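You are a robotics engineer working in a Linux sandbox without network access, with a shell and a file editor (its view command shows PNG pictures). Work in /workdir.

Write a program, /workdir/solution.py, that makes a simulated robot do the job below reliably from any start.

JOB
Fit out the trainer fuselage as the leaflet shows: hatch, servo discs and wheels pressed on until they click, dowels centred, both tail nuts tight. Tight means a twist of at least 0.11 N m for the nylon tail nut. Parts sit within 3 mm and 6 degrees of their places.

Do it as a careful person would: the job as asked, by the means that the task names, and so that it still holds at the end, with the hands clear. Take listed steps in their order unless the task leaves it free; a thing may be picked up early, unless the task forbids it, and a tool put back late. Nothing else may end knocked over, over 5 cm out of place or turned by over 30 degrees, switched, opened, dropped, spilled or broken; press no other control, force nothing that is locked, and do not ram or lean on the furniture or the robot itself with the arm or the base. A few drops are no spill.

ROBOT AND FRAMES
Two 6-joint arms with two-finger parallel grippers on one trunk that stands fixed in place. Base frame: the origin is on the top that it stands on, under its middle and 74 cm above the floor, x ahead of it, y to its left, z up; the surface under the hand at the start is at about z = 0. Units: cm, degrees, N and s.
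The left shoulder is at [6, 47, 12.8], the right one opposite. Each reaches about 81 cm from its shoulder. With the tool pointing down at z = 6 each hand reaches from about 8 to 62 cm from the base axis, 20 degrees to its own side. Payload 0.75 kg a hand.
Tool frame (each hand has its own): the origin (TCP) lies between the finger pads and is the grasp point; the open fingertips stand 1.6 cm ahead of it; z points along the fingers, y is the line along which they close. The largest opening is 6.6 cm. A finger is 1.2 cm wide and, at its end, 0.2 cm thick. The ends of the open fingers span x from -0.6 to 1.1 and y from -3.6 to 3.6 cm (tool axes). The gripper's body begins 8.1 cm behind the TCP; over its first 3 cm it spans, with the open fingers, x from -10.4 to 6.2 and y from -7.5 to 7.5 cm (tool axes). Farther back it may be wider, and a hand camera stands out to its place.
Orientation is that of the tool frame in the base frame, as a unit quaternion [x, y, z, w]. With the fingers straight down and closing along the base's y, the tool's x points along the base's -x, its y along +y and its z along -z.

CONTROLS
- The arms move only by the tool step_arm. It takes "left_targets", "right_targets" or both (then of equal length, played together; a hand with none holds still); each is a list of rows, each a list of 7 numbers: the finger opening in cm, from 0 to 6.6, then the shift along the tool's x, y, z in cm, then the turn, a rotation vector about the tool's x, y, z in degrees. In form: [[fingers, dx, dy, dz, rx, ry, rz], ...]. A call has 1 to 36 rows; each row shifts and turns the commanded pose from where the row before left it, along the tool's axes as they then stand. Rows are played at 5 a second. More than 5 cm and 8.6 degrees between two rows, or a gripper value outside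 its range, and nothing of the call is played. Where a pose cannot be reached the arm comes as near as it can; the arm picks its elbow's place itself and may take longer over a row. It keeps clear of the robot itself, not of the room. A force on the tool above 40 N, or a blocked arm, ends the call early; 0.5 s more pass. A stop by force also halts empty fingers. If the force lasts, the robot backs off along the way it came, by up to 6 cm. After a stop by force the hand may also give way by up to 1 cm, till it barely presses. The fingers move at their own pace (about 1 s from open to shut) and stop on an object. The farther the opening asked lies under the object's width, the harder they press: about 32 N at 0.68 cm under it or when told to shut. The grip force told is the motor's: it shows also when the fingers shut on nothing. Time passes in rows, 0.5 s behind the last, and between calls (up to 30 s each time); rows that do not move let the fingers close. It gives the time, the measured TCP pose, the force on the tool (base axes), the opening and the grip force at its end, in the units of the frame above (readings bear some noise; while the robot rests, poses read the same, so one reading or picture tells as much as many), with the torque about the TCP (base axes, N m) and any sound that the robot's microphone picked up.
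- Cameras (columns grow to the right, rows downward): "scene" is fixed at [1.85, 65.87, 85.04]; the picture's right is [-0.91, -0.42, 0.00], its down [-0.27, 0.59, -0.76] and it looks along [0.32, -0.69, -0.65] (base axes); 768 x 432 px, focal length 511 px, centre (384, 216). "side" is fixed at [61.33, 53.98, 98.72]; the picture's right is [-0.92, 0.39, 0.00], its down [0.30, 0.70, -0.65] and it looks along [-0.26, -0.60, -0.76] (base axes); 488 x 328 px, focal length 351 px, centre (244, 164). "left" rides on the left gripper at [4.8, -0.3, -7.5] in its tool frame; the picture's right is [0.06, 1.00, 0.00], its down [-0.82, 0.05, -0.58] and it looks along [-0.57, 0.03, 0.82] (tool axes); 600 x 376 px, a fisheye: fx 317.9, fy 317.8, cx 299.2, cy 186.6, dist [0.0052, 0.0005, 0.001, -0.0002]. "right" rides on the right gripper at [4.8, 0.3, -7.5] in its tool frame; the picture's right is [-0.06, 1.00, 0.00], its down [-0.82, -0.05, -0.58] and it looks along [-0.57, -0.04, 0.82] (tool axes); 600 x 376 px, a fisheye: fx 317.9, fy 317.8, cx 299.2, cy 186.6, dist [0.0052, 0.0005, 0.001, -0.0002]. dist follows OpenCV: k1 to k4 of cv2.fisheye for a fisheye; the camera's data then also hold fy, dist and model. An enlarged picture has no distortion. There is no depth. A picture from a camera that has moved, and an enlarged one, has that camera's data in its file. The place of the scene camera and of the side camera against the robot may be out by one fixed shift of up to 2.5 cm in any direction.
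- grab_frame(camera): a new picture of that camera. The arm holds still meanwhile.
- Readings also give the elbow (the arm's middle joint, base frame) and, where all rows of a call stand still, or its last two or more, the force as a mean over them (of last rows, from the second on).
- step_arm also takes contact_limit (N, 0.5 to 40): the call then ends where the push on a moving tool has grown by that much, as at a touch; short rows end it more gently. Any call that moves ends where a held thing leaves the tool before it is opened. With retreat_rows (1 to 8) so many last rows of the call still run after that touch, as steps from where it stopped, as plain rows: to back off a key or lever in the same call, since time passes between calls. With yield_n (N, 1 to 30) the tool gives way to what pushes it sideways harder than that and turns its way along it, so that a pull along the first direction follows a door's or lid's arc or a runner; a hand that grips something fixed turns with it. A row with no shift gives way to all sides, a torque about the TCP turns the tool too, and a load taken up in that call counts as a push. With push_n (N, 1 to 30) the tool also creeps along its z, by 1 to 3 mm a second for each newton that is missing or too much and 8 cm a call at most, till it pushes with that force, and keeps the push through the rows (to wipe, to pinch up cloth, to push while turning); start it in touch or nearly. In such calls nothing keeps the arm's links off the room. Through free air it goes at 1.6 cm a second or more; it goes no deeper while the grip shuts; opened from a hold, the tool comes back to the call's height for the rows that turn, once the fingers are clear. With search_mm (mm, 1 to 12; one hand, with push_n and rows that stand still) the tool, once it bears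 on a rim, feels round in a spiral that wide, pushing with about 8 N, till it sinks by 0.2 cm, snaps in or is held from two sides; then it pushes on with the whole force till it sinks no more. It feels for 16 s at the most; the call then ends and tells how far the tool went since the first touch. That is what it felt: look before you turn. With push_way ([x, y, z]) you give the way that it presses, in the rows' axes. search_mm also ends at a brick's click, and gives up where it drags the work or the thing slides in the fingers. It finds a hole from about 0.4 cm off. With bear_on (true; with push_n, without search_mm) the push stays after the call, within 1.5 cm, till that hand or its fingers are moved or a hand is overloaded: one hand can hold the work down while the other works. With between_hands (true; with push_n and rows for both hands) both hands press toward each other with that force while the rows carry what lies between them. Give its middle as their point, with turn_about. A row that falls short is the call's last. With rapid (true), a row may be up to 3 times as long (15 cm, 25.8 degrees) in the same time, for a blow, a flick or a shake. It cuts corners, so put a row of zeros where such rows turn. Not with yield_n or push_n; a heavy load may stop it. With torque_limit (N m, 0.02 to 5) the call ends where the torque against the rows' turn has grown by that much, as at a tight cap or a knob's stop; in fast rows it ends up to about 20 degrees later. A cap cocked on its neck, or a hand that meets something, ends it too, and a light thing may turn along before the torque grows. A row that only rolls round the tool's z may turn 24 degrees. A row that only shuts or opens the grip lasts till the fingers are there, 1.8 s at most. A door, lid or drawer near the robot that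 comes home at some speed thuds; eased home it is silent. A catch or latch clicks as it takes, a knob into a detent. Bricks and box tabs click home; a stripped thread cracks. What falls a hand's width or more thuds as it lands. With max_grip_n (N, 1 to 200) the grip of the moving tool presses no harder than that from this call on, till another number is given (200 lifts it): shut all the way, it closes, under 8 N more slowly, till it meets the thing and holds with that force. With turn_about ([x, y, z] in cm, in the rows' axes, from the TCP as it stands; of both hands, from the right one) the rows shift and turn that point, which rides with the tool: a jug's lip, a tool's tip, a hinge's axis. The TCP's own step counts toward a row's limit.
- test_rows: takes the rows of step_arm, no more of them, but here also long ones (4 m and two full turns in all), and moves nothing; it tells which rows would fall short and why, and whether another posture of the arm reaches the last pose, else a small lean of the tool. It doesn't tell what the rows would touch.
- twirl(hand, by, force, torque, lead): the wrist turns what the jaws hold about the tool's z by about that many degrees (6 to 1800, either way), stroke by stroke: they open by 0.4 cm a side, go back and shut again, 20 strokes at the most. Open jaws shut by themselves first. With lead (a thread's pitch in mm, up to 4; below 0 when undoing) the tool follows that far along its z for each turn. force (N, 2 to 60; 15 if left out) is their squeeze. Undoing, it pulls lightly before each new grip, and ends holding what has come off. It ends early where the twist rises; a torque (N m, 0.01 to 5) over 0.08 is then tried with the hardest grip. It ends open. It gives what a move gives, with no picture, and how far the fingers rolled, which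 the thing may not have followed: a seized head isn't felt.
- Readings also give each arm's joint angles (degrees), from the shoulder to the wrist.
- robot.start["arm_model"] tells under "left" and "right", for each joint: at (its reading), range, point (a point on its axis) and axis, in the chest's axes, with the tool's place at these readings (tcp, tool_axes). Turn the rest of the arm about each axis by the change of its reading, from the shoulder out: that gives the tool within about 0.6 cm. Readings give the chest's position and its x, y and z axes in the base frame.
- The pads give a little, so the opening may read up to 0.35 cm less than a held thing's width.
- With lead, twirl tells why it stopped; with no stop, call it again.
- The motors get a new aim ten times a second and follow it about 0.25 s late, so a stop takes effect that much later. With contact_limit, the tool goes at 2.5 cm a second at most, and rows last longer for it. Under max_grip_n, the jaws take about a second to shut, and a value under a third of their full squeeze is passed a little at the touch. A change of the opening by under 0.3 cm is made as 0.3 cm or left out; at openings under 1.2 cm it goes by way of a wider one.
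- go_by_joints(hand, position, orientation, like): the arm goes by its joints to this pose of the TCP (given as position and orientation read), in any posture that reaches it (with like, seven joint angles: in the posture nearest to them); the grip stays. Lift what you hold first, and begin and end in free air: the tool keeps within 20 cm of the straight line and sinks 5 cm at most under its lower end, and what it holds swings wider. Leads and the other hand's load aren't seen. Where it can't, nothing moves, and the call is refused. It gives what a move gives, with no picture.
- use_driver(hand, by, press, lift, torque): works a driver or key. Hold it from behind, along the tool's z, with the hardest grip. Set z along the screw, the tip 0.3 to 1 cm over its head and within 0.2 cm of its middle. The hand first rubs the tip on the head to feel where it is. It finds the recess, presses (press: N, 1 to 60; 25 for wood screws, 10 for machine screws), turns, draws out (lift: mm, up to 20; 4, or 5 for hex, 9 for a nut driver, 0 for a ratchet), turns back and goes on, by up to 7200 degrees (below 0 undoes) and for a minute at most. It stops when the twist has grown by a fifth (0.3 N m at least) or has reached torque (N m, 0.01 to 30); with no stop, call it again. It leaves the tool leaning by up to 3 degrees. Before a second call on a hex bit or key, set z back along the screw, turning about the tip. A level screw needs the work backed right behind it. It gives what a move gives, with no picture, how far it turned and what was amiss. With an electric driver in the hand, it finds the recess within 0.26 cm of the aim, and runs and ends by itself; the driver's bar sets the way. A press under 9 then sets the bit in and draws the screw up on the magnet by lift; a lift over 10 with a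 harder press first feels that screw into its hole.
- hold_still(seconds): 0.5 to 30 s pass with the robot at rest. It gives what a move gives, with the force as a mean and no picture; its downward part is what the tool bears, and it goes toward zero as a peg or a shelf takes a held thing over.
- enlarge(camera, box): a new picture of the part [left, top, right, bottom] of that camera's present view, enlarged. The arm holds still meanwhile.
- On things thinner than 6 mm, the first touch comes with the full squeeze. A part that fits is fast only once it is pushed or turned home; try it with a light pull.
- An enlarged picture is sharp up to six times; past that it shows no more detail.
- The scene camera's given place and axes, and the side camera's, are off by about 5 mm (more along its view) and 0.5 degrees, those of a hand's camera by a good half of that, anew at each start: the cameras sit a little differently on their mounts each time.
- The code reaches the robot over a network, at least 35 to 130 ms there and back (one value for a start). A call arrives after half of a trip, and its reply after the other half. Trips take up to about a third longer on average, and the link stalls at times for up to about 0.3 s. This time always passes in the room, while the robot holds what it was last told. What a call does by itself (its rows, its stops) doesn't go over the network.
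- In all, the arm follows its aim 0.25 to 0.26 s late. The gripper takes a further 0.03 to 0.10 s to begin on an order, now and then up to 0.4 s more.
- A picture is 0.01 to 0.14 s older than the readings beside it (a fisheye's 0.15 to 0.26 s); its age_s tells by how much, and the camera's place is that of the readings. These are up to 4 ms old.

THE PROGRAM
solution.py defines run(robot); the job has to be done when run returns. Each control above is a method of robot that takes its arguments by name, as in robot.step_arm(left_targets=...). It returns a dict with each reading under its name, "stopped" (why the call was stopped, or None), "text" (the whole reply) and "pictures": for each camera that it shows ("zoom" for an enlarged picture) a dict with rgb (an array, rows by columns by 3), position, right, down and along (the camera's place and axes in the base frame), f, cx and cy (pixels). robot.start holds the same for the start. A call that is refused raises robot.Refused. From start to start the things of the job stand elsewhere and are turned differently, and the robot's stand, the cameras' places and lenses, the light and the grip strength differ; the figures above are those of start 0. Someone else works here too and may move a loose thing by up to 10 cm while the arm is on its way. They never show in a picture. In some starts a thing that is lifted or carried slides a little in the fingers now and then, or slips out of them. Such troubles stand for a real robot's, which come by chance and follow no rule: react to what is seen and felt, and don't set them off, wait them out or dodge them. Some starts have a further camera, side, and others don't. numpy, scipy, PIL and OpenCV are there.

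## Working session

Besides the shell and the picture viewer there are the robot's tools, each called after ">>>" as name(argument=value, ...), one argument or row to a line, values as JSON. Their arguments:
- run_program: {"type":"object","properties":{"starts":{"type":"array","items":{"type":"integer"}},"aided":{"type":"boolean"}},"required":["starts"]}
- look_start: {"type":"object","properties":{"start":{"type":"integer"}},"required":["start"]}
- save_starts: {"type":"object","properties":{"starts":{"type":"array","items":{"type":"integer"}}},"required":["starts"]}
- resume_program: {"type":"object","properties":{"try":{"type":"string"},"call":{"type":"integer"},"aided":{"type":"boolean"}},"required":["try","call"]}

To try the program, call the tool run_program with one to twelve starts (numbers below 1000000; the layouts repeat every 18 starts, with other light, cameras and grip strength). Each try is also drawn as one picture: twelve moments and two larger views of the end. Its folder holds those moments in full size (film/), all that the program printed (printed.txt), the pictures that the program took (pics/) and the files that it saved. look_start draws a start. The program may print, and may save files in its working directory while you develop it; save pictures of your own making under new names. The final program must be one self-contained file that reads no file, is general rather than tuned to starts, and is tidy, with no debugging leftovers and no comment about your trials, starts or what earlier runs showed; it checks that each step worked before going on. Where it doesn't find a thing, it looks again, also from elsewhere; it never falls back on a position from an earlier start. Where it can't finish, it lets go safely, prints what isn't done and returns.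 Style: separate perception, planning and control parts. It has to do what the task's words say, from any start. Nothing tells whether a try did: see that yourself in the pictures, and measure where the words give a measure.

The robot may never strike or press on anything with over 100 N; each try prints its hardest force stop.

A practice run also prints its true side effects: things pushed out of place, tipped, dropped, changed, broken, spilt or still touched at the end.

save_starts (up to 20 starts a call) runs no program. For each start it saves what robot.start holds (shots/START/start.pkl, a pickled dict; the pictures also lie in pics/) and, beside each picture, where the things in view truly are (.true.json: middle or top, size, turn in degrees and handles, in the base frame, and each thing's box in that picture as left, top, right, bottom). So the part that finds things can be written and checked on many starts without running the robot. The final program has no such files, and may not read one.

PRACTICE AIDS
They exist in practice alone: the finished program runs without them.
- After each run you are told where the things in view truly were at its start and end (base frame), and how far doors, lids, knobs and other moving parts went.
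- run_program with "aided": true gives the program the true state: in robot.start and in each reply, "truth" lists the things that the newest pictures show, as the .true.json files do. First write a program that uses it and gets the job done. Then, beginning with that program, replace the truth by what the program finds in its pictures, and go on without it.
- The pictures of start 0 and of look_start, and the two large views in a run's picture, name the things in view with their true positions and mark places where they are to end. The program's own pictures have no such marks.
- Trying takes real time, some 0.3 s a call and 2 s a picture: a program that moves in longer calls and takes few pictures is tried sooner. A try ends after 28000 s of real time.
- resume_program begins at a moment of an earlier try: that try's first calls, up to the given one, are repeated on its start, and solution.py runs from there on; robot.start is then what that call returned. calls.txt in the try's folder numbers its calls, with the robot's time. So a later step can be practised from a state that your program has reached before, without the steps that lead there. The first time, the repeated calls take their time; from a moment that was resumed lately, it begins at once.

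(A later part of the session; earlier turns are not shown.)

```bash
cd /workdir; cat src/65_insert.py
```

```text
# ======================================================================================================
# CONTROL: putting a part in
# ======================================================================================================
class Insertion:
    """Brings the load of a hand home. Distances are reckoned back from the part's place, against the seat's way."""
    NUDGE = 4

    def __init__(self, job, hand, plan):
        self.job, self.hand, self.plan, self.seat, self.way = job, hand, plan, plan.seat, plan.seat.way
        self.offset, self.clear, hand.sounds = np.eye(4), plan.seat.clear, ""

    def tool(self, before):
        return self.offset @ self.seat.before(before) @ self.plan.seated @ inverse(self.hand.hold)

    @property
    def point(self):
        return self.hand.hold[:3, 3]

    @property
    def tips(self):
        return apply(self.hand.hold @ inverse(self.plan.seated) @ self.seat.pose, self.seat.gate.points)

    @property
    def short(self):
        return -self.hand.miss(self.tool(0), self.point) @ self.way

    def wiggle(self, goal, point, force):
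        self.hand.wiggle(goal, point, self.way, force, self.NUDGE)

    def take_bearings(self, measure_hold=True):
        sight = self.job.check_hold(self.hand, measure_hold)
        sight.fix_on_fuselage(self.job.scene.solids(self.hand.load))
        if self.hand.unseen > 2 and self.seat in SEATS:
            raise Trouble("it is not in the hand as it was")
        return sight

    def carry_out(self):
        if not self.seat.holds(self.hand.tool @ self.hand.hold):
            self.come_near()
            self.enter()
        self.drive_home()
        self.hand.release()
        self.hand.set_fingers(self.plan.grip.loose)
        self.leave()

    def drive_home(self):
        hand, seat = self.hand, self.seat
        if seat.depth > 0.6:
            self.advance(seat.short)
        print(seat.name, "short", self.short, hand.sounds)  # DBG
        for _ in range(2):
            if seat.clicks and not hand.clicked() and self.short < 0.75:
                self.press(self.point)
        if seat.clicks and not hand.clicked() and self.short > 0.45:
            raise Trouble("it sticks")

    def come_near(self):
        self.job.move(self.hand, self.tool(self.clear))
        self.take_bearings()

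    def leave(self):
        self.job.back_off(self.hand, approach_distance(self.seat.kind, self.plan.grip))

    def draw_out(self):
        self.hand.trace([self.seat.before(self.clear - self.short) @ self.hand.tool])

    def misses(self):
        """How far the part's leading points are from where they meet the gate."""
        return self.hand.miss(self.tool(self.seat.depth), self.tips)

    def creep(self, before, trust=0.5):
        """A step of the approach to the gate."""
        self.hand.creep_along(lambda back: self.tool(self.seat.depth + back), before, trust, self.clear - self.seat.depth)

    def enter(self):
        """Finds the way through the gate, aiming a little differently each time that it fails."""
        hand, seat, aims = self.hand, self.seat, Aims(self.seat)
        for attempt in range(8):
            self.offset = aims.best()
            for _ in range(3):
                for before, trust in ((1.6, 0), (1.1, 1), (0.65, 0.7)):
                    self.creep(before, trust)
                self.take_bearings()
                self.creep(0.25)
                if np.linalg.norm(np.cross(self.misses().mean(0), self.way)) < 0.8 * seat.gate.capture:
                    break
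            self.offset = globals().get("MISAIM", lambda s, a: np.eye(4))(seat, attempt) @ self.offset  # DBG
            self.creep(-0.15)
            tried = hand.tool @ hand.hold @ inverse(seat.before(seat.depth) @ self.plan.seated)
            print(seat.name, "try", attempt, "miss", self.misses().mean(0))  # DBG
            if self.slide_in() if seat.depth > 0.6 else not seat.clicks or self.snap_on(self.tips.mean(0), 0.4 + 0.04 * attempt):
                return
            aims.rule_out(tried)
        raise Trouble("it does not go in")

    def slide_in(self):
        """Pushes on gently, with a wiggle if need be; tells whether the part itself, not just the hand, has gone in."""
        self.creep(-0.55)
        for last in (False, True):
            if min(self.misses() @ self.way) > 0.3:
                self.take_bearings()
            if min(self.misses() @ self.way) > 0.3:
                return True
            if not last:
                self.wiggle(self.tool(self.short), self.tips.mean(0), 5)
                self.creep(-0.7)
                print("wiggled", self.misses().mean(0))  # DBG
        return False

    def snap_on(self, tip, most):
        """Feels a shallow part into its seat, and presses it only if it has sunk to less than `most` short."""
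        hand, entered = self.hand, self.seat.depth - 0.15
        self.wiggle(self.tool(entered), tip, 4)
        print("light", hand.miss(self.tool(0), tip), hand.sounds)  # DBG
        if self.short > entered + 0.05:
            hand.rub(self.tool(self.short - 0.05), tip, self.way, 3, 0.26)
            self.wiggle(self.tool(entered), tip, 4)
            print("rubbed", hand.miss(self.tool(0), tip), hand.sounds)  # DBG
        if self.short < most:
            self.press(tip)
        if self.short < -0.3 and not hand.clicked():
            raise Trouble("it found nothing to hold it")
        return hand.clicked()

    def press(self, point):
        """Pushes harder and harder till a click is heard, and lets up again."""
        short = self.short
        for share in (0.45, 0.72, 1):
            try:
                if not self.hand.clicked():
                    short = min(short, self.short + 0.1)
                    self.wiggle(self.tool(short), point, share * self.seat.clicks)
                    print("press", share, self.hand.miss(self.tool(0), point), self.hand.reply[self.hand.side + "_force"], self.hand.sounds)  # DBG
            except Stopped:
                print("press stopped", share, self.hand.reply["stopped"], self.hand.miss(self.tool(0), point), self.hand.sounds)  # DBG
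                break
        self.hand.push(self.tool(short), point, np.outer([4, 0, 0], self.way))

    def advance(self, end):
        """Goes on in short strokes for as long as the load follows; tells whether it got to the end."""
        for _ in range(8):
            now = self.short
            if now < end + 0.15:
                break
            goal = max(now - 1.5, end - 0.05)
            self.hand.stroke(self.tool(now), self.tool(goal))
            if self.short > goal + 0.3:
                self.wiggle(self.tool(self.short), self.point, 5)
                print("stuck", now, goal, self.short)  # DBG
            if self.short > now - 0.1:
                break
        return self.short < end + 0.3


class Threading(Insertion):
    """Pushes a dowel through the holes in both walls. It tips easily between the fingers, so its far end is watched."""
    FAR_WALL = DOWEL_HALF_LENGTH - 3.6

    def take_bearings(self):
        hand, outside = self.hand, self.short > self.seat.depth
        sight = super().take_bearings(outside)
        if outside:
            seen = sight.dowel_tip(hand.tool @ hand.hold @ inverse(self.plan.seated) @ self.seat.pose)
            print("tip", seen - apply(hand.tool, self.tips[0]))  # DBG
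            hand.hold = swing(PADS[:3, 3], self.tips[0], apply(inverse(hand.tool), seen)) @ hand.hold

    def slide_in(self):
        return super().slide_in() and self.advance(self.seat.depth - 1.5)

    def line_up(self, before):
        """Swings the aim about the near hole by as much as a picture shows the tip to be off the line to the far one."""
        hand, due, near_hole = self.hand, self.seat.before(before) @ self.seat.pose, apply(self.seat.pose, (0, 3.8, 0))
        was, others, sight = hand.tool, self.job.scene.solids(hand.load), self.job.look(hand, AHEAD)
        sight.fix_on_fuselage(others + placed(DOWEL.solids, due))
        seen = sight.measure(Thing(DOWEL, due), doubt(0.03, [1.5, 0.01, 1.5], pose(near_hole)), others)
        off = np.clip(sight.dowel_tip(seen.pose) - apply(due, DOWEL_TIP), -0.5, 0.5)
        print("thread", before, self.short, "off", off)  # DBG
        self.offset = swing(near_hole, apply(due, DOWEL_TIP) + 0.8 * off, apply(due, DOWEL_TIP)) @ hand.tool @ inverse(was) @ self.offset

    def is_through(self):
        if self.short > self.FAR_WALL - 0.6:
            return False
        sight, due = self.job.look(self.hand, AHEAD), self.seat.before(self.short) @ self.seat.pose
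        sight.fix_on_fuselage(self.job.scene.solids(self.hand.load) + placed(DOWEL.solids, due))
        print("on rim", sight.lies_on_rim(due))  # DBG
        return not sight.lies_on_rim(due)

    def thread(self):
        """Pecks at the far wall till the tip goes through."""
        hand, wall = self.hand, self.FAR_WALL
        if not self.advance(wall + 1.1):
            raise Trouble("it sticks in the near hole")
        for attempt in range(12):
            if self.is_through():
                return
            if self.short < wall - 0.6:
                hand.stroke(self.tool(self.short), self.tool(wall + 0.8))
            self.line_up(wall if attempt and self.short < wall + 0.5 else self.short)
            hand.stroke(hand.tool, self.tool(wall + 1.2))
            hand.stroke(self.tool(wall + 1.2), self.tool(wall - 0.65), 0.3)
            if self.short < wall - 0.33:
                self.advance(wall - 1.1)
        raise Trouble("it does not find the far hole")

    def drive_home(self):
        """A fresh dowel is left a little short, as it is more easily pushed on than pulled back."""
        end = 0 if self.seat.holds(self.plan.lying) else 0.12
        self.thread()
        self.advance(end)
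        for _ in range(4):
            left = self.short - end
            if 0.06 < abs(left) < 1.2:
                self.hand.creep(self.tool(end - 0.5 * np.clip(left, -0.5, 0.5)), np.sign(left) * self.way, 0)
        print(self.seat.name, "short", self.short)  # DBG


class Mounting(Insertion):
    """Slides a wheel onto its axle. The wheel can swivel between the fingers, so the hand turns about the mouth of
    its hub, as it goes, to wherever there is room."""
    NUDGE = 0

    def __init__(self, job, hand, plan):
        super().__init__(job, hand, plan)
        self.room, self.leans = job.planner.room(hand.load), {}
        self.lay_course()

    @property
    def mouth(self):
        return self.tips[0]

    def poise(self, tool, like, spread=2):
        return self.job.planner.poise(self.room, self.hand.side, tool, self.mouth, self.hand.opening + 0.15, like, spread)

    def draft_course(self):
        """The turn of the hand at some places along the axle's line, and the room that it has there."""
        tool, leans, margins = self.plan.put() @ spin("y", 6), {}, {}
        for before in (0, 0.5, 1, 1.6, 2.5, 3.8, 5.2):
            tool = self.poise(super().tool(before), tool, 2 if before else 6)
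            leans[before] = turn_vector(inverse(self.plan.put()) @ tool)
            margins[before] = min(0.4, self.job.planner.margin(self.room, self.hand.side, tool, self.hand.opening + 0.15))
        return leans, margins

    def lay_course(self):
        """Drafts courses till one is clear of everything, and finds the best place on it to come down at."""
        drafts, tightest, self.course_hold = [], lambda draft: min(draft[1].values()), self.hand.hold
        while len(drafts) < 6 and not any(tightest(draft) > 0.03 for draft in drafts):
            drafts.append(self.draft_course())
        self.leans, margins = max(drafts, key=tightest)
        footing = lambda before: self.room.gap(moved_balls(self.seat.before(before) @ self.seat.pose, SKINS[WHEEL]), 0.1)
        self.clear = max((2.5, 3.8, 5.2), key=lambda before: margins[before] + footing(before) - 0.02 * abs(before - 3.6))
        print("course", self.clear, np.array(list(margins.values())))  # DBG

    def take_bearings(self):
        super().take_bearings()
        if angle_between(self.hand.hold, self.course_hold) > 4 and self.short > self.seat.depth:
            self.lay_course()

    def tool(self, before):
        """At first the mouth is kept on the axle's line; once the axle squares the wheel up, its middle is."""
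        leaning = [np.interp(before, list(self.leans), angles) for angles in np.transpose(list(self.leans.values()))]
        turn = self.plan.put()[:3, :3] @ turn_matrix(leaning)
        anchor = self.point + np.clip((before - self.seat.depth + 1) / 0.7, 0, 1) * (self.mouth - self.point)
        return pose(apply(super().tool(before), anchor) - turn @ anchor, turn)

    def upward(self, tool):
        """Poses that lead from this one up into the open."""
        poses = [tool]
        for _ in range(3):
            poses.append(self.poise(shift(z=1.2) @ poses[-1], poses[-1], 1))
        return poses

    def come_near(self):
        self.job.move(self.hand, self.upward(self.tool(self.clear))[-1])
        self.take_bearings()
        self.hand.trace(self.upward(self.tool(self.clear))[::-1])
        print("down", self.hand.miss(self.tool(self.clear), self.mouth), self.hand.reply[self.hand.side + "_force"])  # DBG

    def leave(self):
        self.hand.trace(self.upward(self.hand.tool))

    def draw_out(self):
        self.hand.trace([self.tool(before) for before in self.leans if self.short < before < self.clear] + self.upward(self.tool(self.clear)))
```

```bash
cd /workdir; cat dev/pr.py; ls; ls tries 2>/dev/null | tail -5; python dev/pr.py 044_start72 '' | grep -n "right wheel" | head
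```

```text
import sys,glob,pickle,re
for d in sorted(glob.glob(f'/workdir/runs/{sys.argv[1]}*')):
    try: L=pickle.load(open(d+'/log.pkl','rb'))
    except Exception as e: print(d,e); continue
    print('=====',d.split('/')[-1]); n=-1; t=0
    for i,l in enumerate(L):
        if l['kind']=='sight': n+=1
        if l['kind']=='play': t=l['reply']['t']
        if l['kind']=='print' and re.search(sys.argv[2] if len(sys.argv)>2 else '',l['text']): print(f'{i} s{n} t{t:.0f}',re.sub(r' +',' ',l['text'])[:220])
__pycache__
body.py
build.sh
dev
devlib.py
montage.py
pics
runs
shots
solution.py
src
start0
v
242:1406 s140 t1305 right wheel try 0 miss [-0.43 -0.08 -0.14]
247:1436 s143 t1320 right wheel try 1 miss [-0.33 -0.08 -0.94]
252:1466 s146 t1336 right wheel try 2 miss [-0.33 -0.05 -0.34]
257:1490 s148 t1352 right wheel try 3 miss [-0.01 0.25 0.13]
261:1506 s150 t1376 Trouble with the right wheel: it slipped out of the fingers.
263:1543 s159 t1441 right wheel NOT SEATED
272:1629 s174 t1532 right wheel try 0 miss [-0.3 -0.15 0.3 ]
275:1643 s175 t1547 right wheel try 1 miss [-0.01 -0.09 0.11]
282:1679 s179 t1556 right wheel try 2 miss [-0.01 -0.09 -0.1 ]
288:1698 s180 t1601 right wheel short 0.77 
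```

```bash
cd /workdir; python dev/pr.py 044_start72 '' | sed -n '232,310p'; python dev/pr.py 044_start76 '' | awk '$1>=1380 && $1<1600'
```

```text
1344 s133 t1266 stroke 26 [-0.26 0.42 -0.07] 0 of 14 1.66 0.18 stopped in row 2 (right hand): the torque grew by the amount 
1351 s134 t1269 right tail nut strokes done, seen 0.94 [ 0.02 -0.05 -0.23]
1368 s135 t1285 wheel grip miss [0.3 0.13 0.32] width -0.08 tilt 26.45 right 32.8
1372 s136 t1287 held 0.93 [ 0.19 0.06 0.11 -0.73 0.6 0.31]
1373 s136 t1287 course 5.2 [0.15 0.15 0.16 0.17 0.17 0.25 0.38]
1377 s137 t1300 held 0.95 [ 0.01 -0. -0.01 -0.3 -0.3 -0.03]
1380 s137 t1305 down [ 0.14 -0.03 -0.03] [-10.9, -9.3, -0.8]
1386 s138 t1305 held 0.94 [-0.01 -0. -0. -0.35 0.36 0.13]
1394 s139 t1305 held 0.94 [-0. -0.01 0. -0.29 0.02 0.08]
1402 s140 t1305 held 0.93 [-0. 0. -0. -0.31 0.01 0.06]
1406 s140 t1305 right wheel try 0 miss [-0.43 -0.08 -0.14]
1410 s140 t1320 wiggled [-0.57 -0.02 0.56]
1416 s141 t1320 held 0.91 [ 0.01 0.01 0.02 0.12 -3.17 -0.07]
1424 s142 t1320 held 0.92 [ 0. 0. 0. -0.07 -0.13 -0.03]
1432 s143 t1320 held 0.91 [ 0. 0. 0. 0.09 -0.01 -0.01]
1436 s143 t1320 right wheel try 1 miss [-0.33 -0.08 -0.94]
1440 s143 t1336 wiggled [-0.43 0.1 -0.4 ]
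1446 s144 t1336 held 0.95 [-0.13 0.02 0.15 0.31 4.38 1.66]
1454 s145 t1336 held 0.94 [ 0. 0. 0.01 0.02 -0.02 -0.03]
1462 s146 t1336 held 0.94 [ 0. -0. 0. -0.07 -0.02 -0.01]
1466 s146 t1336 right wheel try 2 miss [-0.33 -0.05 -0.34]
1470 s146 t1352 wiggled [-0.39 0.15 0.6 ]
1477 s147 t1352 held 0.87 [ 0.07 -0.02 0.26 -0.49 -20.47 -0.7 ]
1479 s147 t1352 course 5.2 [0.24 0.18 0.17 0.17 0.18 0.26 0.35]
1486 s148 t1352 held 0.87 [-0. -0.02 0.01 -0.79 0.07 -0.1 ]
1490 s148 t1352 right wheel try 3 miss [-0.01 0.25 0.13]
1494 s149 t1352 held 0.87 [ 0.13 -0.02 -0.03 -1.2 -8.16 -0.32]
1498 s149 t1372 wiggled [-0.03 0.73 0.54]
1502 s150 t1372 held 0.83 [-0. -0.01 0.32 -0.09 -8.67 1.25]
1506 s150 t1376 Trouble with the right wheel: it slipped out of the fingers.
1507 s150 t1376 TROUBLE at [-8.1 -9.86 5.68] from [12.53 25.58 2.99]
1543 s159 t1441 right wheel NOT SEATED
1589 s169 t1511 wheel grip miss [0.1 0.02 0.1 ] width -0.21 tilt 37.0 right 33.2
1593 s170 t1512 held 0.93 [ 0.09 0.09 0.03 -0.8 0.08 0.35]
1594 s170 t1512 course 5.2 [0.12 0.08 0.15 0.17 0.14 0.14 0.39]
1598 s171 t1527 held 0.97 [ 0.04 -0. 0.11 -0.14 -1.54 -0.34]
1601 s171 t1532 down [ 0.13 0.09 -0.16] [-11.3, -10.2, -0.1]
1608 s172 t1532 held 0.83 [-0.02 0. 0.02 0.24 0.48 0.01]
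1617 s173 t1532 held 0.85 [-0. 0.01 -0.01 0.15 0.02 -0.02]
1625 s174 t1532 held 0.85 [ 0. 0. -0. 0.24 -0.02 -0.02]
1629 s174 t1532 right wheel try 0 miss [-0.3 -0.15 0.3 ]
1633 s174 t1547 wiggled [-0.05 -0.16 0.95]
1639 s175 t1547 held 0.87 [ 0. -0. 0. 0.17 -0.2 -0.03]
1643 s175 t1547 right wheel try 1 miss [-0.01 -0.09 0.11]
1647 s175 t1556 wiggled [0.02 0.31 0.23]
1651 s176 t1556 held 0.8 [ -0.06 0.01 0.09 0.44 -10.48 -0.31]
1658 s177 t1556 held 0.85 [ 0.01 -0.01 -0. 0.31 -1.42 0.09]
1660 s177 t1556 course 5.2 [0.1 0.15 0.16 0.16 0.15 0.21 0.35]
1667 s178 t1556 held 0.85 [ 0. 0. -0. 0.41 0.01 0.05]
1675 s179 t1556 held 0.86 [-0.01 0. 0. 0.1 0.01 0.02]
1679 s179 t1556 right wheel try 2 miss [-0.01 -0.09 -0.1 ]
1683 s179 t1585 wiggled [0.08 0.39 0.05]
1687 s180 t1585 held 0.78 [-0. 0.01 0.01 0.07 -0.19 -0.27]
1691 s180 t1592 stuck 1.79 0.29 1.07
1694 s180 t1596 stuck 1.07 -0.05 0.86
1697 s180 t1601 stuck 0.86 -0.05 0.77
1698 s180 t1601 right wheel short 0.77 
1699 s180 t1601 Trouble with the right wheel: it sticks.
1700 s180 t1601 TROUBLE at [20.6 29.02 2.96] from [20.6 29.02 2.96]
1701 s180 t1601 course 5.2 [0.04 0.15 0.16 0.16 0.15 0.24 0.35]
1737 s189 t1699 right wheel NOT SEATED
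1768 s198 t1748 Traceback (most recent call last):
 File "solution.py", line 2520, in run
 job.do_step(seat)
 ~~~~~~~~~~~^^^^^^
 File "solution.py", line 2504, in do_step
 thing = self.fit_part(seat)
 File "solution.py", line 2602, in _
1769 s198 t1748 Stopped at the right wheel: no grip reaches both the part and its place. Not done: right wheel, left wheel.
1771 s198 t1756 real 2473 cpu 264
1394 s136 t1340 wheel grip miss [0.12 0.21 0.04] width -0.08 tilt 31.43 right 32.9
1398 s137 t1342 held 0.93 [ 0.07 0.02 -0.03 -0.48 0.28 0.16]
1399 s137 t1342 course 5.2 [0.12 0.22 0.25 0.22 0.21 0.23 0.4 ]
1403 s138 t1355 held 0.94 [ 0.01 0. 0. -0.19 0.09 0.06]
1406 s138 t1360 down [ 0.16 -0.15 0.26] [-6.7, -5.6, 0.0]
1412 s139 t1360 held 0.91 [-0.02 -0. 0.01 -0.04 0.58 0.05]
1420 s140 t1360 held 0.92 [ 0.01 0.01 0.01 -0.22 -0.06 0.06]
1428 s141 t1360 held 0.91 [-0. -0. -0. -0.16 0.02 0.04]
1432 s141 t1360 right wheel try 0 miss [-0.29 -0.14 0.71]
1436 s141 t1376 wiggled [-0.27 0.02 0.48]
1443 s142 t1376 held 0.79 [ -0.02 -0.03 0.01 -0.46 -15.64 1.17]
1445 s142 t1376 course 5.2 [0.24 0.24 0.23 0.23 0.24 0.33 0.4 ]
1453 s143 t1376 held 0.79 [ 0. -0. 0. -0.27 -0. -0.04]
1462 s144 t1376 held 0.79 [-0. -0. 0. -0.17 0.03 -0.03]
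1466 s144 t1376 right wheel try 1 miss [-0.39 -0.08 -0.02]
1470 s144 t1397 wiggled [-0.05 0.12 0.85]
1476 s145 t1397 held 0.89 [ 0.02 -0.01 -0.01 -0.34 -5.77 0.45]
1478 s145 t1397 course 5.2 [0.23 0.25 0.22 0.23 0.23 0.34 0.4 ]
1485 s146 t1397 held 0.89 [-0. 0. 0. -0.06 0.05 -0.04]
1493 s147 t1397 held 0.9 [-0. -0. -0. -0.07 0.02 -0.02]
1497 s147 t1397 right wheel try 2 miss [ 0.02 -0.06 0.61]
1501 s147 t1421 wiggled [-0.15 0.26 1.15]
1507 s148 t1421 held 0.9 [-0.02 -0. 0.09 -0.17 -0.1 -0.14]
1515 s149 t1421 held 0.91 [ 0.01 -0. -0. -0.11 -0.01 -0.02]
1523 s150 t1421 held 0.9 [-0. 0. 0. 0.03 0.05 -0. ]
1527 s150 t1421 right wheel try 3 miss [ 0.13 0.02 -0.18]
1531 s150 t1438 wiggled [ 0.17 0.59 -0.02]
1535 s151 t1438 held 0.84 [ 0.04 0. -0.05 0.05 -3.72 0.26]
1539 s151 t1444 stuck 1.59 0.09 0.97
1542 s151 t1449 stuck 0.97 -0.05 0.86
1545 s151 t1453 stuck 0.86 -0.05 0.77
1546 s151 t1453 right wheel short 0.77 
1547 s151 t1453 Trouble with the right wheel: it sticks.
1548 s151 t1453 TROUBLE at [15.96 25.59 3.1 ] from [15.96 25.59 3.1 ]
1549 s151 t1453 course 5.2 [0.24 0.23 0.23 0.23 0.24 0.26 0.4 ]
1555 s152 t1476 held 0.88 [ -0.66 0.01 0.2 1.63 -27.28 -0.66]
1594 s161 t1545 right wheel NOT SEATED
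```

```bash
cd /workdir; for r in 041_start54 041_start58 034 031; do python dev/pr.py $r '' | awk '/=====/{print} /course|down |right wheel|stuck|press |wiggled/{print}' | awk '/=====/{print; f=0; next} /course/{f=1} f{print}' | head -60; done | cut -c1-170 | head -150
```

```text
===== 041_start54
===== 041_start58
===== 034_start19
===== 034_start31
===== 034_start32
===== 034_start33
===== 034_start34
===== 034_start35
===== 034_start36
===== 034_start37
===== 034_start38
===== 034_start39
===== 034_start40
===== 034_start41
===== 031_start19
===== 031_start20
===== 031_start21
===== 031_start22
===== 031_start23
===== 031_start24
===== 031_start25
===== 031_start26
===== 031_start27
===== 031_start28
===== 031_start29
===== 031_start30
```

```bash
cd /workdir; for r in 041_start54 041_start58 034_start36 034_start40 031_start22; do python dev/pr.py $r '' > /tmp/o.txt; n=$(grep -n "wheel grip" /tmp/o.txt | head -1 | cut -d: -f1); head -1 /tmp/o.txt; sed -n "${n},\$p" /tmp/o.txt | grep -v " held " | cut -c1-150 | head -32; done; cat src/60_hand.py
```

```text
===== 041_start54
1266 s129 t1316 wheel grip miss [ 0.1 -0.02 -0.03] width -0.07 tilt 25.87 right 26.9
1271 s130 t1317 lean 0 [-5.3 12.79 -3.34] 0.07 0.06
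1272 s130 t1317 lean 0.5 [-3.93 11.14 -0.92] 0.02 0.06
1273 s130 t1317 lean 1 [-3.53 5.23 -1.78] -0.04 0.06
1274 s130 t1317 lean 1.6 [-3.28 1.71 -1.89] -0.05 0.06
1275 s130 t1317 lean 2.5 [-0.51 -3.7 0.62] -0.11 0.1
1276 s130 t1317 lean 3.8 [ 6.45 -3.76 -2.6 ] -0.08 0.1
1277 s130 t1317 lean 5.2 [ 6.75 -7.86 -2.36] -0.08 0.1
1284 s131 t1335 down [ 0.19 0.58 -0.2 ] [2.1, 2.8, 1.6]
1286 s131 t1335 right wheel TROUBLE stopped (right hand): the force on the tool passed its limit at 40 N (the readings are from after the stop); the c
1287 s131 t1335 lean 0 [-4.01 12.45 -0.8 ] 0.07 0.06
1288 s131 t1335 lean 0.5 [-0.5 8.91 2.27] 0.08 0.06
1289 s131 t1335 lean 1 [0.23 6.4 2.12] 0.17 0.06
1290 s131 t1335 lean 1.6 [0.49 2.76 2.05] 0.12 0.06
1291 s131 t1335 lean 2.5 [ 5.41 -1.85 7.22] 0.15 0.1
1292 s131 t1335 lean 3.8 [ 7.86 -7.76 -6.41] 0.24 0.1
1293 s131 t1335 lean 5.2 [ 9.85 -15.49 -6.25] 0.41 0.1
1310 s133 t1357 spot try 0 miss [0.06 0.01 0.02]
1311 s133 t1357 spot short 0.02 
1319 s134 t1377 right wheel NOT SEATED
1336 s135 t1400 wheel grip miss [ 0.05 -0.02 0.01] width -0.07 tilt 25.89 right 27.0
1341 s136 t1402 lean 0 [-5.57 12.5 -3.79] 0.12 0.06
1342 s136 t1402 lean 0.5 [-5.45 10.06 -3.65] 0.02 0.06
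1343 s136 t1402 lean 1 [-3.57 6.8 -1.37] -0.1 0.06
1344 s136 t1402 lean 1.6 [2.96 2.89 2.34] 0.13 0.06
1345 s136 t1402 lean 2.5 [ 5.01 -1.54 6.97] 0.15 0.1
1346 s136 t1402 lean 3.8 [ 8.14 -8.7 11.54] 0.16 0.1
1347 s136 t1402 lean 5.2 [ 9.72 -15.13 -6.28] 0.4 0.1
1354 s137 t1418 down [-0.01 0.05 -0.1 ] [-7.6, -5.9, -0.3]
1372 s139 t1418 right wheel try 0 miss [-0.06 0.17 -0.03]
1381 s140 t1434 stuck 0.43 -0.05 0.39
1382 s140 t1434 right wheel short 0.39 
===== 041_start58
1342 s135 t1373 wheel grip miss [0.05 0.09 0.03] width -0.07 tilt 31.36 right 24.9
1347 s136 t1375 lean 0 [-3.42 14.1 -1.36] 0.09 0.06
1348 s136 t1375 lean 0.5 [-3.35 12.85 -1.52] 0.05 0.06
1349 s136 t1375 lean 1 [0.96 7.68 1.77] 0.2 0.06
1350 s136 t1375 lean 1.6 [2.36 4.55 3.74] 0.25 0.06
1351 s136 t1375 lean 2.5 [ 5.82 -0.51 7.65] 0.21 0.1
1352 s136 t1375 lean 3.8 [ 8.84 -7.75 12. ] 0.21 0.1
1353 s136 t1375 lean 5.2 [ 11.86 -17.31 14.55] 0.27 0.1
1360 s137 t1396 down [ 0.27 -0.04 0. ] [4.6, 3.5, 1.4]
1386 s140 t1396 right wheel try 0 miss [-0.05 0.04 0.31]
1390 s140 t1412 wiggled [0.06 0.64 0.28]
1397 s141 t1419 stuck 1.57 0.07 0.68
1400 s141 t1423 stuck 0.68 -0.05 0.47
1403 s141 t1427 stuck 0.47 -0.05 0.35
1406 s141 t1431 stuck 0.35 -0.05 0.36
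1407 s141 t1431 right wheel short 0.36 
1409 s141 t1434 press 0.45 [ 0.19 -0.3 0.23] [9.5, -3.3, -3.5] 
1411 s141 t1437 press 0.72 [ 0.18 -0.22 0.18] [14.0, -6.2, -2.7] snap
1418 s142 t1443 right wheel seen 0.94 short, aside 0.11 0.01 angle 4.69
1436 s143 t1465 wheel grip miss [-0.03 -0.01 -0.1 ] width -0.06 tilt 1.12 left 24.6
1441 s144 t1466 lean 0 [ 1.2 5.18 -0.21] 0.55 0.06
1442 s144 t1466 lean 0.5 [-0.06 2.21 0.22] 0.55 0.06
1443 s144 t1466 lean 1 [-0.1 0.09 0.39] 0.55 0.06
1444 s144 t1466 lean 1.6 [-0.03 0.14 0.33] 0.55 0.06
1445 s144 t1466 lean 2.5 [-0.05 0.15 0.38] 0.55 0.1
1446 s144 t1466 lean 3.8 [-0.02 0.07 0.37] 0.55 0.1
1447 s144 t1466 lean 5.2 [-0.07 0.13 0.33] 0.55 0.1
1454 s145 t1479 down [ 0.01 -0.15 -0.05] [1.4, -1.1, 1.1]
1464 s146 t1479 left wheel try 0 miss [-0.02 -0.07 0.04]
1473 s147 t1488 left wheel short 0.22 
1475 s147 t1491 press 0.45 [ 0.06 0.05 -0.03] [-13.1, -0.2, 0.8] 
1477 s147 t1493 press stopped 0.72 stopped in row 6 (left hand): the arm was blocked; the commanded pose is now the measured one [ 0.03 -0.06 -0.06] s
===== 034_start36
1345 s132 t1319 wheel grip miss [0.14 0.06 0.1 ] width -0.06 tilt 25.96 right 29.3
1350 s133 t1321 lean 0 [-5.59 12.87 -3.63] 0.15 0.06
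1351 s133 t1321 lean 0.5 [-3.79 10.68 -1.63] 0.14 0.06
1352 s133 t1321 lean 1 [-3.71 8.43 -0.8 ] -0.05 0.06
1353 s133 t1321 lean 1.6 [1.92 3.58 3.52] 0.18 0.06
1354 s133 t1321 lean 2.5 [ 4.87 -1.3 6.72] 0.17 0.1
1355 s133 t1321 lean 3.8 [ 9.05 -8.86 9.2 ] 0.11 0.1
1356 s133 t1321 lean 5.2 [ 9.45 -14.52 -6.18] 0.39 0.1
1363 s134 t1340 down [-0.01 -0.03 -0.09] [-9.6, -8.8, -1.0]
1389 s137 t1340 right wheel try 0 miss [-0.04 -0.14 0.49]
1393 s137 t1356 wiggled [-0.01 0.65 -0.07]
1400 s138 t1363 stuck 1.61 0.11 0.4
1403 s138 t1367 stuck 0.4 -0.05 0.29
1406 s138 t1371 stuck 0.29 -0.05 0.32
1407 s138 t1371 right wheel short 0.32 
1409 s138 t1373 press 0.45 [ 0.01 -0.21 -0.01] [0.3, -8.6, -7.7] 
1411 s138 t1376 press 0.72 [ 0.03 -0.12 -0.07] [8.8, -9.1, -4.6] snap
1418 s139 t1382 right wheel seen 0.91 short, aside 0.13 0.06 angle 4.56
1436 s140 t1408 wheel grip miss [ 0.01 -0.1 -0.06] width -0.08 tilt 0.64 left 28.7
1441 s141 t1409 lean 0 [ 0.05 5.16 -0.58] 0.55 -0.21
1442 s141 t1409 lean 0.5 [-0.05 2.21 -0.3 ] 0.55 -0.21
1443 s141 t1409 lean 1 [ 0.03 0.07 -0.39] 0.55 -0.43
1444 s141 t1409 lean 1.6 [ 0.04 0.07 -0.38] 0.55 -0.21
1445 s141 t1409 lean 2.5 [ 0.09 0.1 -0.37] 0.55 0.1
1446 s141 t1409 lean 3.8 [ 0.15 0.1 -0.4 ] 0.55 0.1
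1447 s141 t1409 lean 5.2 [ 0.12 0.11 -0.37] 0.55 0.1
1454 s142 t1421 down [-0.1 0.02 -0.05] [0.6, -1.3, 1.8]
1464 s143 t1421 left wheel try 0 miss [-0.11 -0.08 0.08]
1468 s143 t1429 wiggled [-0.08 -0.88 -0.02]
1476 s144 t1434 stuck 1.28 -0.05 0.24
1479 s144 t1438 stuck 0.24 -0.05 0.24
1480 s144 t1438 left wheel short 0.24 
===== 034_start40
1497 s147 t1389 wheel grip miss [0.02 0.07 0.01] width -0.09 tilt 31.18 right 32.7
1502 s148 t1391 lean 0 [-3.47 13.29 -1.36] 0.17 0.06
1503 s148 t1391 lean 0.5 [-2.54 12.1 0.68] 0.09 0.06
1504 s148 t1391 lean 1 [0.95 7.21 2.07] 0.23 0.06
1505 s148 t1391 lean 1.6 [3.16 3.86 4.64] 0.22 0.06
1506 s148 t1391 lean 2.5 [ 6.1 -1.12 7.91] 0.21 0.1
1507 s148 t1391 lean 3.8 [ 9.21 -8.46 12.01] 0.21 0.1
1508 s148 t1391 lean 5.2 [ 10.56 -14.8 -6.13] 0.44 0.1
1515 s149 t1410 down [-0.02 0.16 -0.06] [-8.5, -7.6, -0.5]
1541 s152 t1410 right wheel try 0 miss [ 0.02 0.04 -0.05]
1549 s153 t1427 wiggled [0.01 0.73 0.05]
1556 s154 t1433 stuck 1.43 -0.05 0.39
1559 s154 t1437 stuck 0.39 -0.05 0.35
1560 s154 t1437 right wheel short 0.35 
1562 s154 t1440 press 0.45 [ 0.18 -0.25 -0.02] [15.6, -0.5, 2.4] 
1564 s154 t1443 press 0.72 [ 0.12 -0.12 0.04] [7.4, -10.6, -2.1] snap
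1571 s155 t1449 right wheel seen 0.93 short, aside 0.1 0.03 angle 4.44
1589 s156 t1469 wheel grip miss [ 0.03 0.1 -0.05] width -0.09 tilt 0.77 left 33.2
1594 s157 t1470 lean 0 [ 0.21 5.38 -0.36] 0.55 0.06
1595 s157 t1470 lean 0.5 [ 0.29 2.42 -0.07] 0.55 0.06
1596 s157 t1470 lean 1 [ 0.13 -0.36 0.07] 0.55 0.06
1597 s157 t1470 lean 1.6 [ 0.25 -0.36 0.04] 0.55 0.06
1598 s157 t1470 lean 2.5 [ 0.25 -0.44 0.02] 0.55 0.1
1599 s157 t1470 lean 3.8 [ 0.16 -0.42 0.11] 0.55 0.1
1600 s157 t1470 lean 5.2 [ 0.14 -0.4 0.09] 0.55 0.1
1607 s158 t1482 down [ 0.01 -0.09 0.05] [1.0, -1.5, 2.4]
1633 s161 t1482 left wheel try 0 miss [-0.06 -0.1 -0.01]
1637 s161 t1498 wiggled [ 0.16 -0.99 -0.07]
1644 s162 t1503 stuck 1.18 -0.05 0.11
1645 s162 t1503 left wheel short 0.11 
1647 s162 t1506 press 0.45 [ 0.07 0.07 -0.1 ] [-14.8, 2.0, 3.9] 
1649 s162 t1508 press stopped 0.72 stopped in row 6 (left hand): the arm was blocked; the commanded pose is now the measured one [ 0.08 -0.07 -0.09] s
===== 031_start22
1377 s139 t1360 wheel grip miss [0.17 0.06 0.08] width -0.09 tilt 31.63 right 32.9
1382 s140 t1361 lean 0 [ 1.48 -0.04 1.34] -0.19 0.06
1383 s140 t1361 lean 0.5 [ 0.8 -2.38 2.82] -0.2 0.06
1384 s140 t1361 lean 1 [1.49 0.77 1.94] -0.19 0.06
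1385 s140 t1361 lean 1.6 [1.91 4.05 3.36] 0.19 0.06
1386 s140 t1361 lean 2.5 [ 5.83 -0.59 7.46] 0.22 0.1
1387 s140 t1361 lean 3.8 [ 5.44 -8.45 8.4 ] -0.04 0.1
1388 s140 t1361 lean 5.2 [ 10.42 -14.17 -6.16] 0.43 0.1
1395 s141 t1383 down [-0.05 0.06 -0.22] [-10.5, -10.5, -1.1]
1421 s144 t1383 right wheel try 0 miss [-0.12 0. -0.25]
1425 s144 t1399 wiggled [ 0.07 0.68 -0.01]
1431 s145 t1402 right wheel TROUBLE stopped in row 5 (right hand): the force on the tool passed its limit at 40 N (the readings are from after the sto
1432 s145 t1402 lean 0 [-3.36 13.42 -1.54] 0.18 0.06
1433 s145 t1402 lean 0.5 [-2.97 12.43 -0.61] 0.12 0.06
1434 s145 t1402 lean 1 [0.73 7.82 2.4 ] 0.22 0.06
1435 s145 t1402 lean 1.6 [1.86 4.06 3.31] 0.18 0.06
1436 s145 t1402 lean 2.5 [ 2.68 -1.59 4.13] 0.02 0.1
1437 s145 t1402 lean 3.8 [ 8.26 -6.48 -7.67] 0.3 0.1
1438 s145 t1402 lean 5.2 [ 10.17 -13.73 -7.95] 0.43 0.1
1456 s147 t1422 spot try 0 miss [0.11 0.02 0.08]
1457 s147 t1422 spot short 0.08 
1465 s148 t1442 right wheel NOT SEATED
1482 s149 t1464 wheel grip miss [ 0.1 -0.05 0.07] width -0.23 tilt 31.47 right 33.3
1487 s150 t1466 lean 0 [-3.13 13.73 -0.42] 0.17 0.06
1488 s150 t1466 lean 0.5 [-3.37 12.54 -1.09] 0.16 0.06
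1489 s150 t1466 lean 1 [0.6 8.22 2.24] 0.21 0.06
1490 s150 t1466 lean 1.6 [2.41 4.9 3.94] 0.23 0.06
1491 s150 t1466 lean 2.5 [ 6.19 -0.4 6.11] 0.19 0.1
1492 s150 t1466 lean 3.8 [ 8.62 -7.41 11.31] 0.23 0.1
1493 s150 t1466 lean 5.2 [ 9.9 -13.54 -6.11] 0.43 0.1
1500 s151 t1486 down [ 0.04 -0.17 0.08] [-0.5, -0.7, 1.5]
1526 s154 t1486 right wheel try 0 miss [-0.16 -0.07 -0.11]


# ======================================================================================================
# CONTROL: one arm. Its soft joints sag, and trail their aims by an amount that depends on the way they last went.
# ======================================================================================================
def signs(values):
    return np.where(values > 0, 1, -1)


class Hand:
    SOFTNESS = np.array([0.68, 0.26, 0.24, 1.1, 0.45, 2.8])  # degrees for a newton metre

    def __init__(self, robot, calibration, side):
        self.robot, self.calibration, self.side, self.arm = robot, calibration, side, calibration.arms[side]
        self.ways, self.bias, self.fingers = np.zeros(6), np.zeros(6), MAX_OPENING
        self.load, self.hold, self.span, self.unseen = None, None, 0.0, 0
        self.sounds, self.command, self.aim = "", None, None
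        self.read(robot.start)

    def read(self, reply):
        self.reply, self.joints = reply, self.arm.solve(read_pose(reply, self.side))
        self.opening = reply[self.side + "_gripper_width"]
        self.sounds += str(reply.get("heard") or "")
        if self.load and self.opening < self.span - min(0.8, 0.6 * self.span):
            self.release()
            raise Trouble("it slipped out of the fingers")
        if reply.get("stopped"):
            raise Stopped(reply["stopped"])

    def grasp(self, thing, grip):
        self.set_fingers(0)
        if abs(self.opening - grip.width + 0.15) > 0.4 or self.opening < 0.15:
            raise Trouble("the fingers missed it")
        self.load, self.hold, self.span, self.unseen = thing, grip.squared(inverse(self.tool) @ thing.pose), self.opening, 0

    def release(self):
        self.load.pose, self.load = self.tool @ self.hold, None

    @property
    def tool(self):
        return self.calibration.tool(self.side, self.joints)

    def balls(self, opening=None):
        fingers = hand_balls(self.opening if opening is None else opening)
        return np.vstack([fingers, moved_balls(self.hold, SKINS[self.load.kind])]) if self.load else fingers

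    def lag(self, joints, ways):
        upper, fore, hand = np.sin(np.radians([joints[1] + self.arm.bend, joints[1] + joints[2], joints[1] + joints[2] + joints[4]]))
        sag = np.array([0, 0.8 * upper + 0.65 * fore + 0.15 * hand, 0.52 * fore + 0.35 * hand, 0, 0.2 * hand, 0])
        return sag + self.bias - ways * np.array([0.34, 0.17 + 0.47 * abs(sag[1]), 0.45, 0.15, 0.15, 0.2])

    def order(self, control, command, **arguments):
        """Makes a call that leaves the robot with this commanded pose, unless it ends early."""
        try:
            reply = control(**arguments)
        except self.robot.Refused:
            raise OutOfReach
        short = "out of reach" in reply["text"]
        self.command = None if short or reply.get("stopped") else command
        self.read(reply)
        if short:
            raise OutOfReach

    def commanded(self):
        """The pose last commanded; after a move that ended early, the arm is told afresh to stay where it is."""
        if self.command is None:
            with contextlib.suppress(Stopped, OutOfReach):
                self.send(self.joints)
        return read_pose(self.reply, self.side) if self.command is None else self.command

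    def send(self, joints):
        """Has the joints go straight to these readings, which is the most exact way to make a short move."""
        self.aim, goal = joints, self.arm.tool(joints - self.lag(joints, self.ways))
        self.order(self.robot.go_by_joints, goal, hand=self.side, position=goal[:3, 3].tolist(),
                   orientation=Rotation.from_matrix(goal[:3, :3]).as_quat().tolist(), like=self.reply[self.side + "_joint angles"])

    def play(self, poses, **options):
        """Sends poses (as the robot reads them) in rows."""
        stops = [self.commanded()]
        for start, goal in zip(stops + poses, poses):
            count = int(max(np.linalg.norm(goal[:3, 3] - start[:3, 3]) / 4.8, angle_between(start, goal) / 8.3)) + 1
            stops += [blend(start, goal, n / count) for n in range(1, count + 1)]
        for first in range(0, len(stops) - 1, 36):
            some = stops[first:first + 37]
            steps = [inverse(start) @ goal for start, goal in zip(some, some[1:])]
            rows = [[float(v) for v in (self.fingers, *step[:3, 3], *np.degrees(turn_vector(step)))] for step in steps]
            self.order(self.robot.step_arm, some[-1], **{self.side + "_targets": rows}, **options)

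    def turn_to(self, before, after):
        self.ways = np.where(np.abs(after - before) > 0.02, signs(after - before), self.ways)

    def follow(self, path, opening=None, **options):
        """Has the joints themselves follow a path of readings and come to rest; the fingers may be set first."""
        here = self.commanded()
        poses, self.fingers = ([], self.fingers) if opening is None else ([here], opening)
        for before, after in zip(path, path[1:]):
            self.turn_to(before, after)
            poses.append(self.arm.tool(after - self.lag(after, self.ways)))
        self.aim = path[-1]
        self.play(poses + poses[-1:], **options)

    def travel(self, corners):
        """Goes by way of corners in joint space, slowly near both ends."""
        marks = np.r_[0, np.cumsum([self.arm.sweep(*pair) for pair in zip(corners, corners[1:])])]
        stops = [0.0]
        while stops[-1] < marks[-1]:
            stops.append(stops[-1] + min(3.6, 1.2 + 0.5 * stops[-1], 0.7 + 0.35 * (marks[-1] - stops[-1])))
        stops = np.array(stops) * marks[-1] / max(stops[-1], 1e-9)
        self.follow(np.array([np.interp(stops, marks, joint) for joint in np.transpose(corners)]).T)

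    def line(self, start, goal, step):
        count = int(max(np.linalg.norm(goal[:3, 3] - start[:3, 3]), angle_between(start, goal) / 4) / step) + 1
        path = self.calibration.joints(self.side, np.array([blend(start, goal, n / count) for n in range(count + 1)]))
        if np.isnan(path).any():
            raise OutOfReach
        return path

    def trace(self, poses, step=0.6):
        """Moves the tool through free air, in straight lines from pose to pose."""
        self.follow(np.vstack([self.line(start, goal, step)[bool(n):] for n, (start, goal) in enumerate(zip([self.tool, *poses], poses))]))

    def stroke(self, start, goal, step=0.4, **options):
        """Goes on from where the tool has homed in, perhaps into touch."""
        self.follow(self.line(start, goal, step), **options)

    def step(self, goal):
        """Goes on to a pose close to the one last aimed at."""
        joints = self.calibration.joints(self.side, goal)
        if np.isnan(joints).any():
            raise OutOfReach
        self.turn_to(self.aim, joints)
        self.send(joints)

    def miss(self, goal, point):
        return apply(self.tool, point) - apply(goal, point)

    def creep(self, goal, way, before, trust=0.5):
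        self.creep_along(lambda back: pose(-back * way) @ goal, before, trust)

    def creep_along(self, course, before, trust=0.5, run_up=1.6):
        """One step of an approach on which each joint keeps turning one way; `course` gives the poses by their distance
        from the goal. `trust` is how much of the step's error is put down to the joints' lag; with none, the joints
        take up their places for the approach."""
        back = min(before, 0.25 + (before - 0.25) * (run_up - 0.25) / 1.35) if before > 0.25 else before
        onward, end, *backs = self.calibration.joints(self.side, np.array([course(d) for d in (-0.2, 0, back, back / 2)]))
        near = next((joints for joints in backs if self.arm.slack(joints) > -4), end)
        ways, start = signs(onward - end), self.joints
        aim = near if before < 0.3 else end - ways * np.maximum(ways * (end - near), 0.4 * back)
        if np.isnan(aim + onward).any():
            raise OutOfReach
        self.ways = ways if trust or before < 0.3 else signs(aim - start)
        self.send(aim)
        if before > 0:
            told = (self.ways * (self.joints - start) > 0.08) | (self.ways * (aim - self.joints) > 0)
            self.bias = np.clip(self.bias + (trust or 0.7) * told * (self.joints - aim), -1.5, 1.5)

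    def push(self, goals, point, forces):
        """Aims so far beyond poses that the tool, held there at one of its points, pushes with these forces in turn."""
        path, poses = self.calibration.joints(self.side, np.broadcast_to(goals, (len(forces), 4, 4))), []
        if np.isnan(path).any():
            raise OutOfReach
        for before, joints, force in zip([path[0], *path], path, forces @ self.calibration.fuselage[:3, :3].T):
            self.turn_to(before, joints)
            torque = np.r_[force, np.cross(apply(self.arm.tool(joints), point), force)] @ np.degrees(self.arm.twists(joints)) / 100
            poses.append(self.arm.tool(joints - self.lag(joints, self.ways) + self.SOFTNESS * torque))
        self.play(poses)

    def wiggle(self, goal, point, way, force, nudge):
        """Pushes along `way` while nudging the tool round and round, so that friction does not keep it from giving way."""
        nudges = circling(way, nudge * np.array([0, 0.5, 1, 1, 1, 1, 1, 0.75, 0.4, 0, 0]), 72)
        here, onward = self.calibration.joints(self.side, np.array([goal, pose(0.2 * way) @ goal]))
        self.ways = np.nan_to_num(np.tanh((onward - here) / 0.1))
        self.push(goal, point, np.outer(np.minimum(1, 0.4 + 0.2 * np.arange(11)), force * way) + nudges)

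    def rub(self, goal, point, way, force, reach):
        """Slides the tool round in a widening spiral, and back to its middle, while it pushes along `way`."""
        moves = circling(way, reach * np.r_[0, np.linspace(0.25, 1, 31), 0.6, 0.3, 0, 0], 30)
        self.push(np.array([pose(move) @ goal for move in moves]), point, np.outer(np.ones(len(moves)), force * way))

    def set_fingers(self, opening, **options):
        self.fingers = float(np.clip(opening, 0, MAX_OPENING))
        self.play([self.commanded()], **options)

    def picture(self, box):
        reply = self.robot.enlarge(camera=self.side, box=box)
        self.sounds += str(reply.get("heard") or "")
        return reply["pictures"]["zoom"]

    def clicked(self):
        return "snap" in self.sounds or "click" in self.sounds
```

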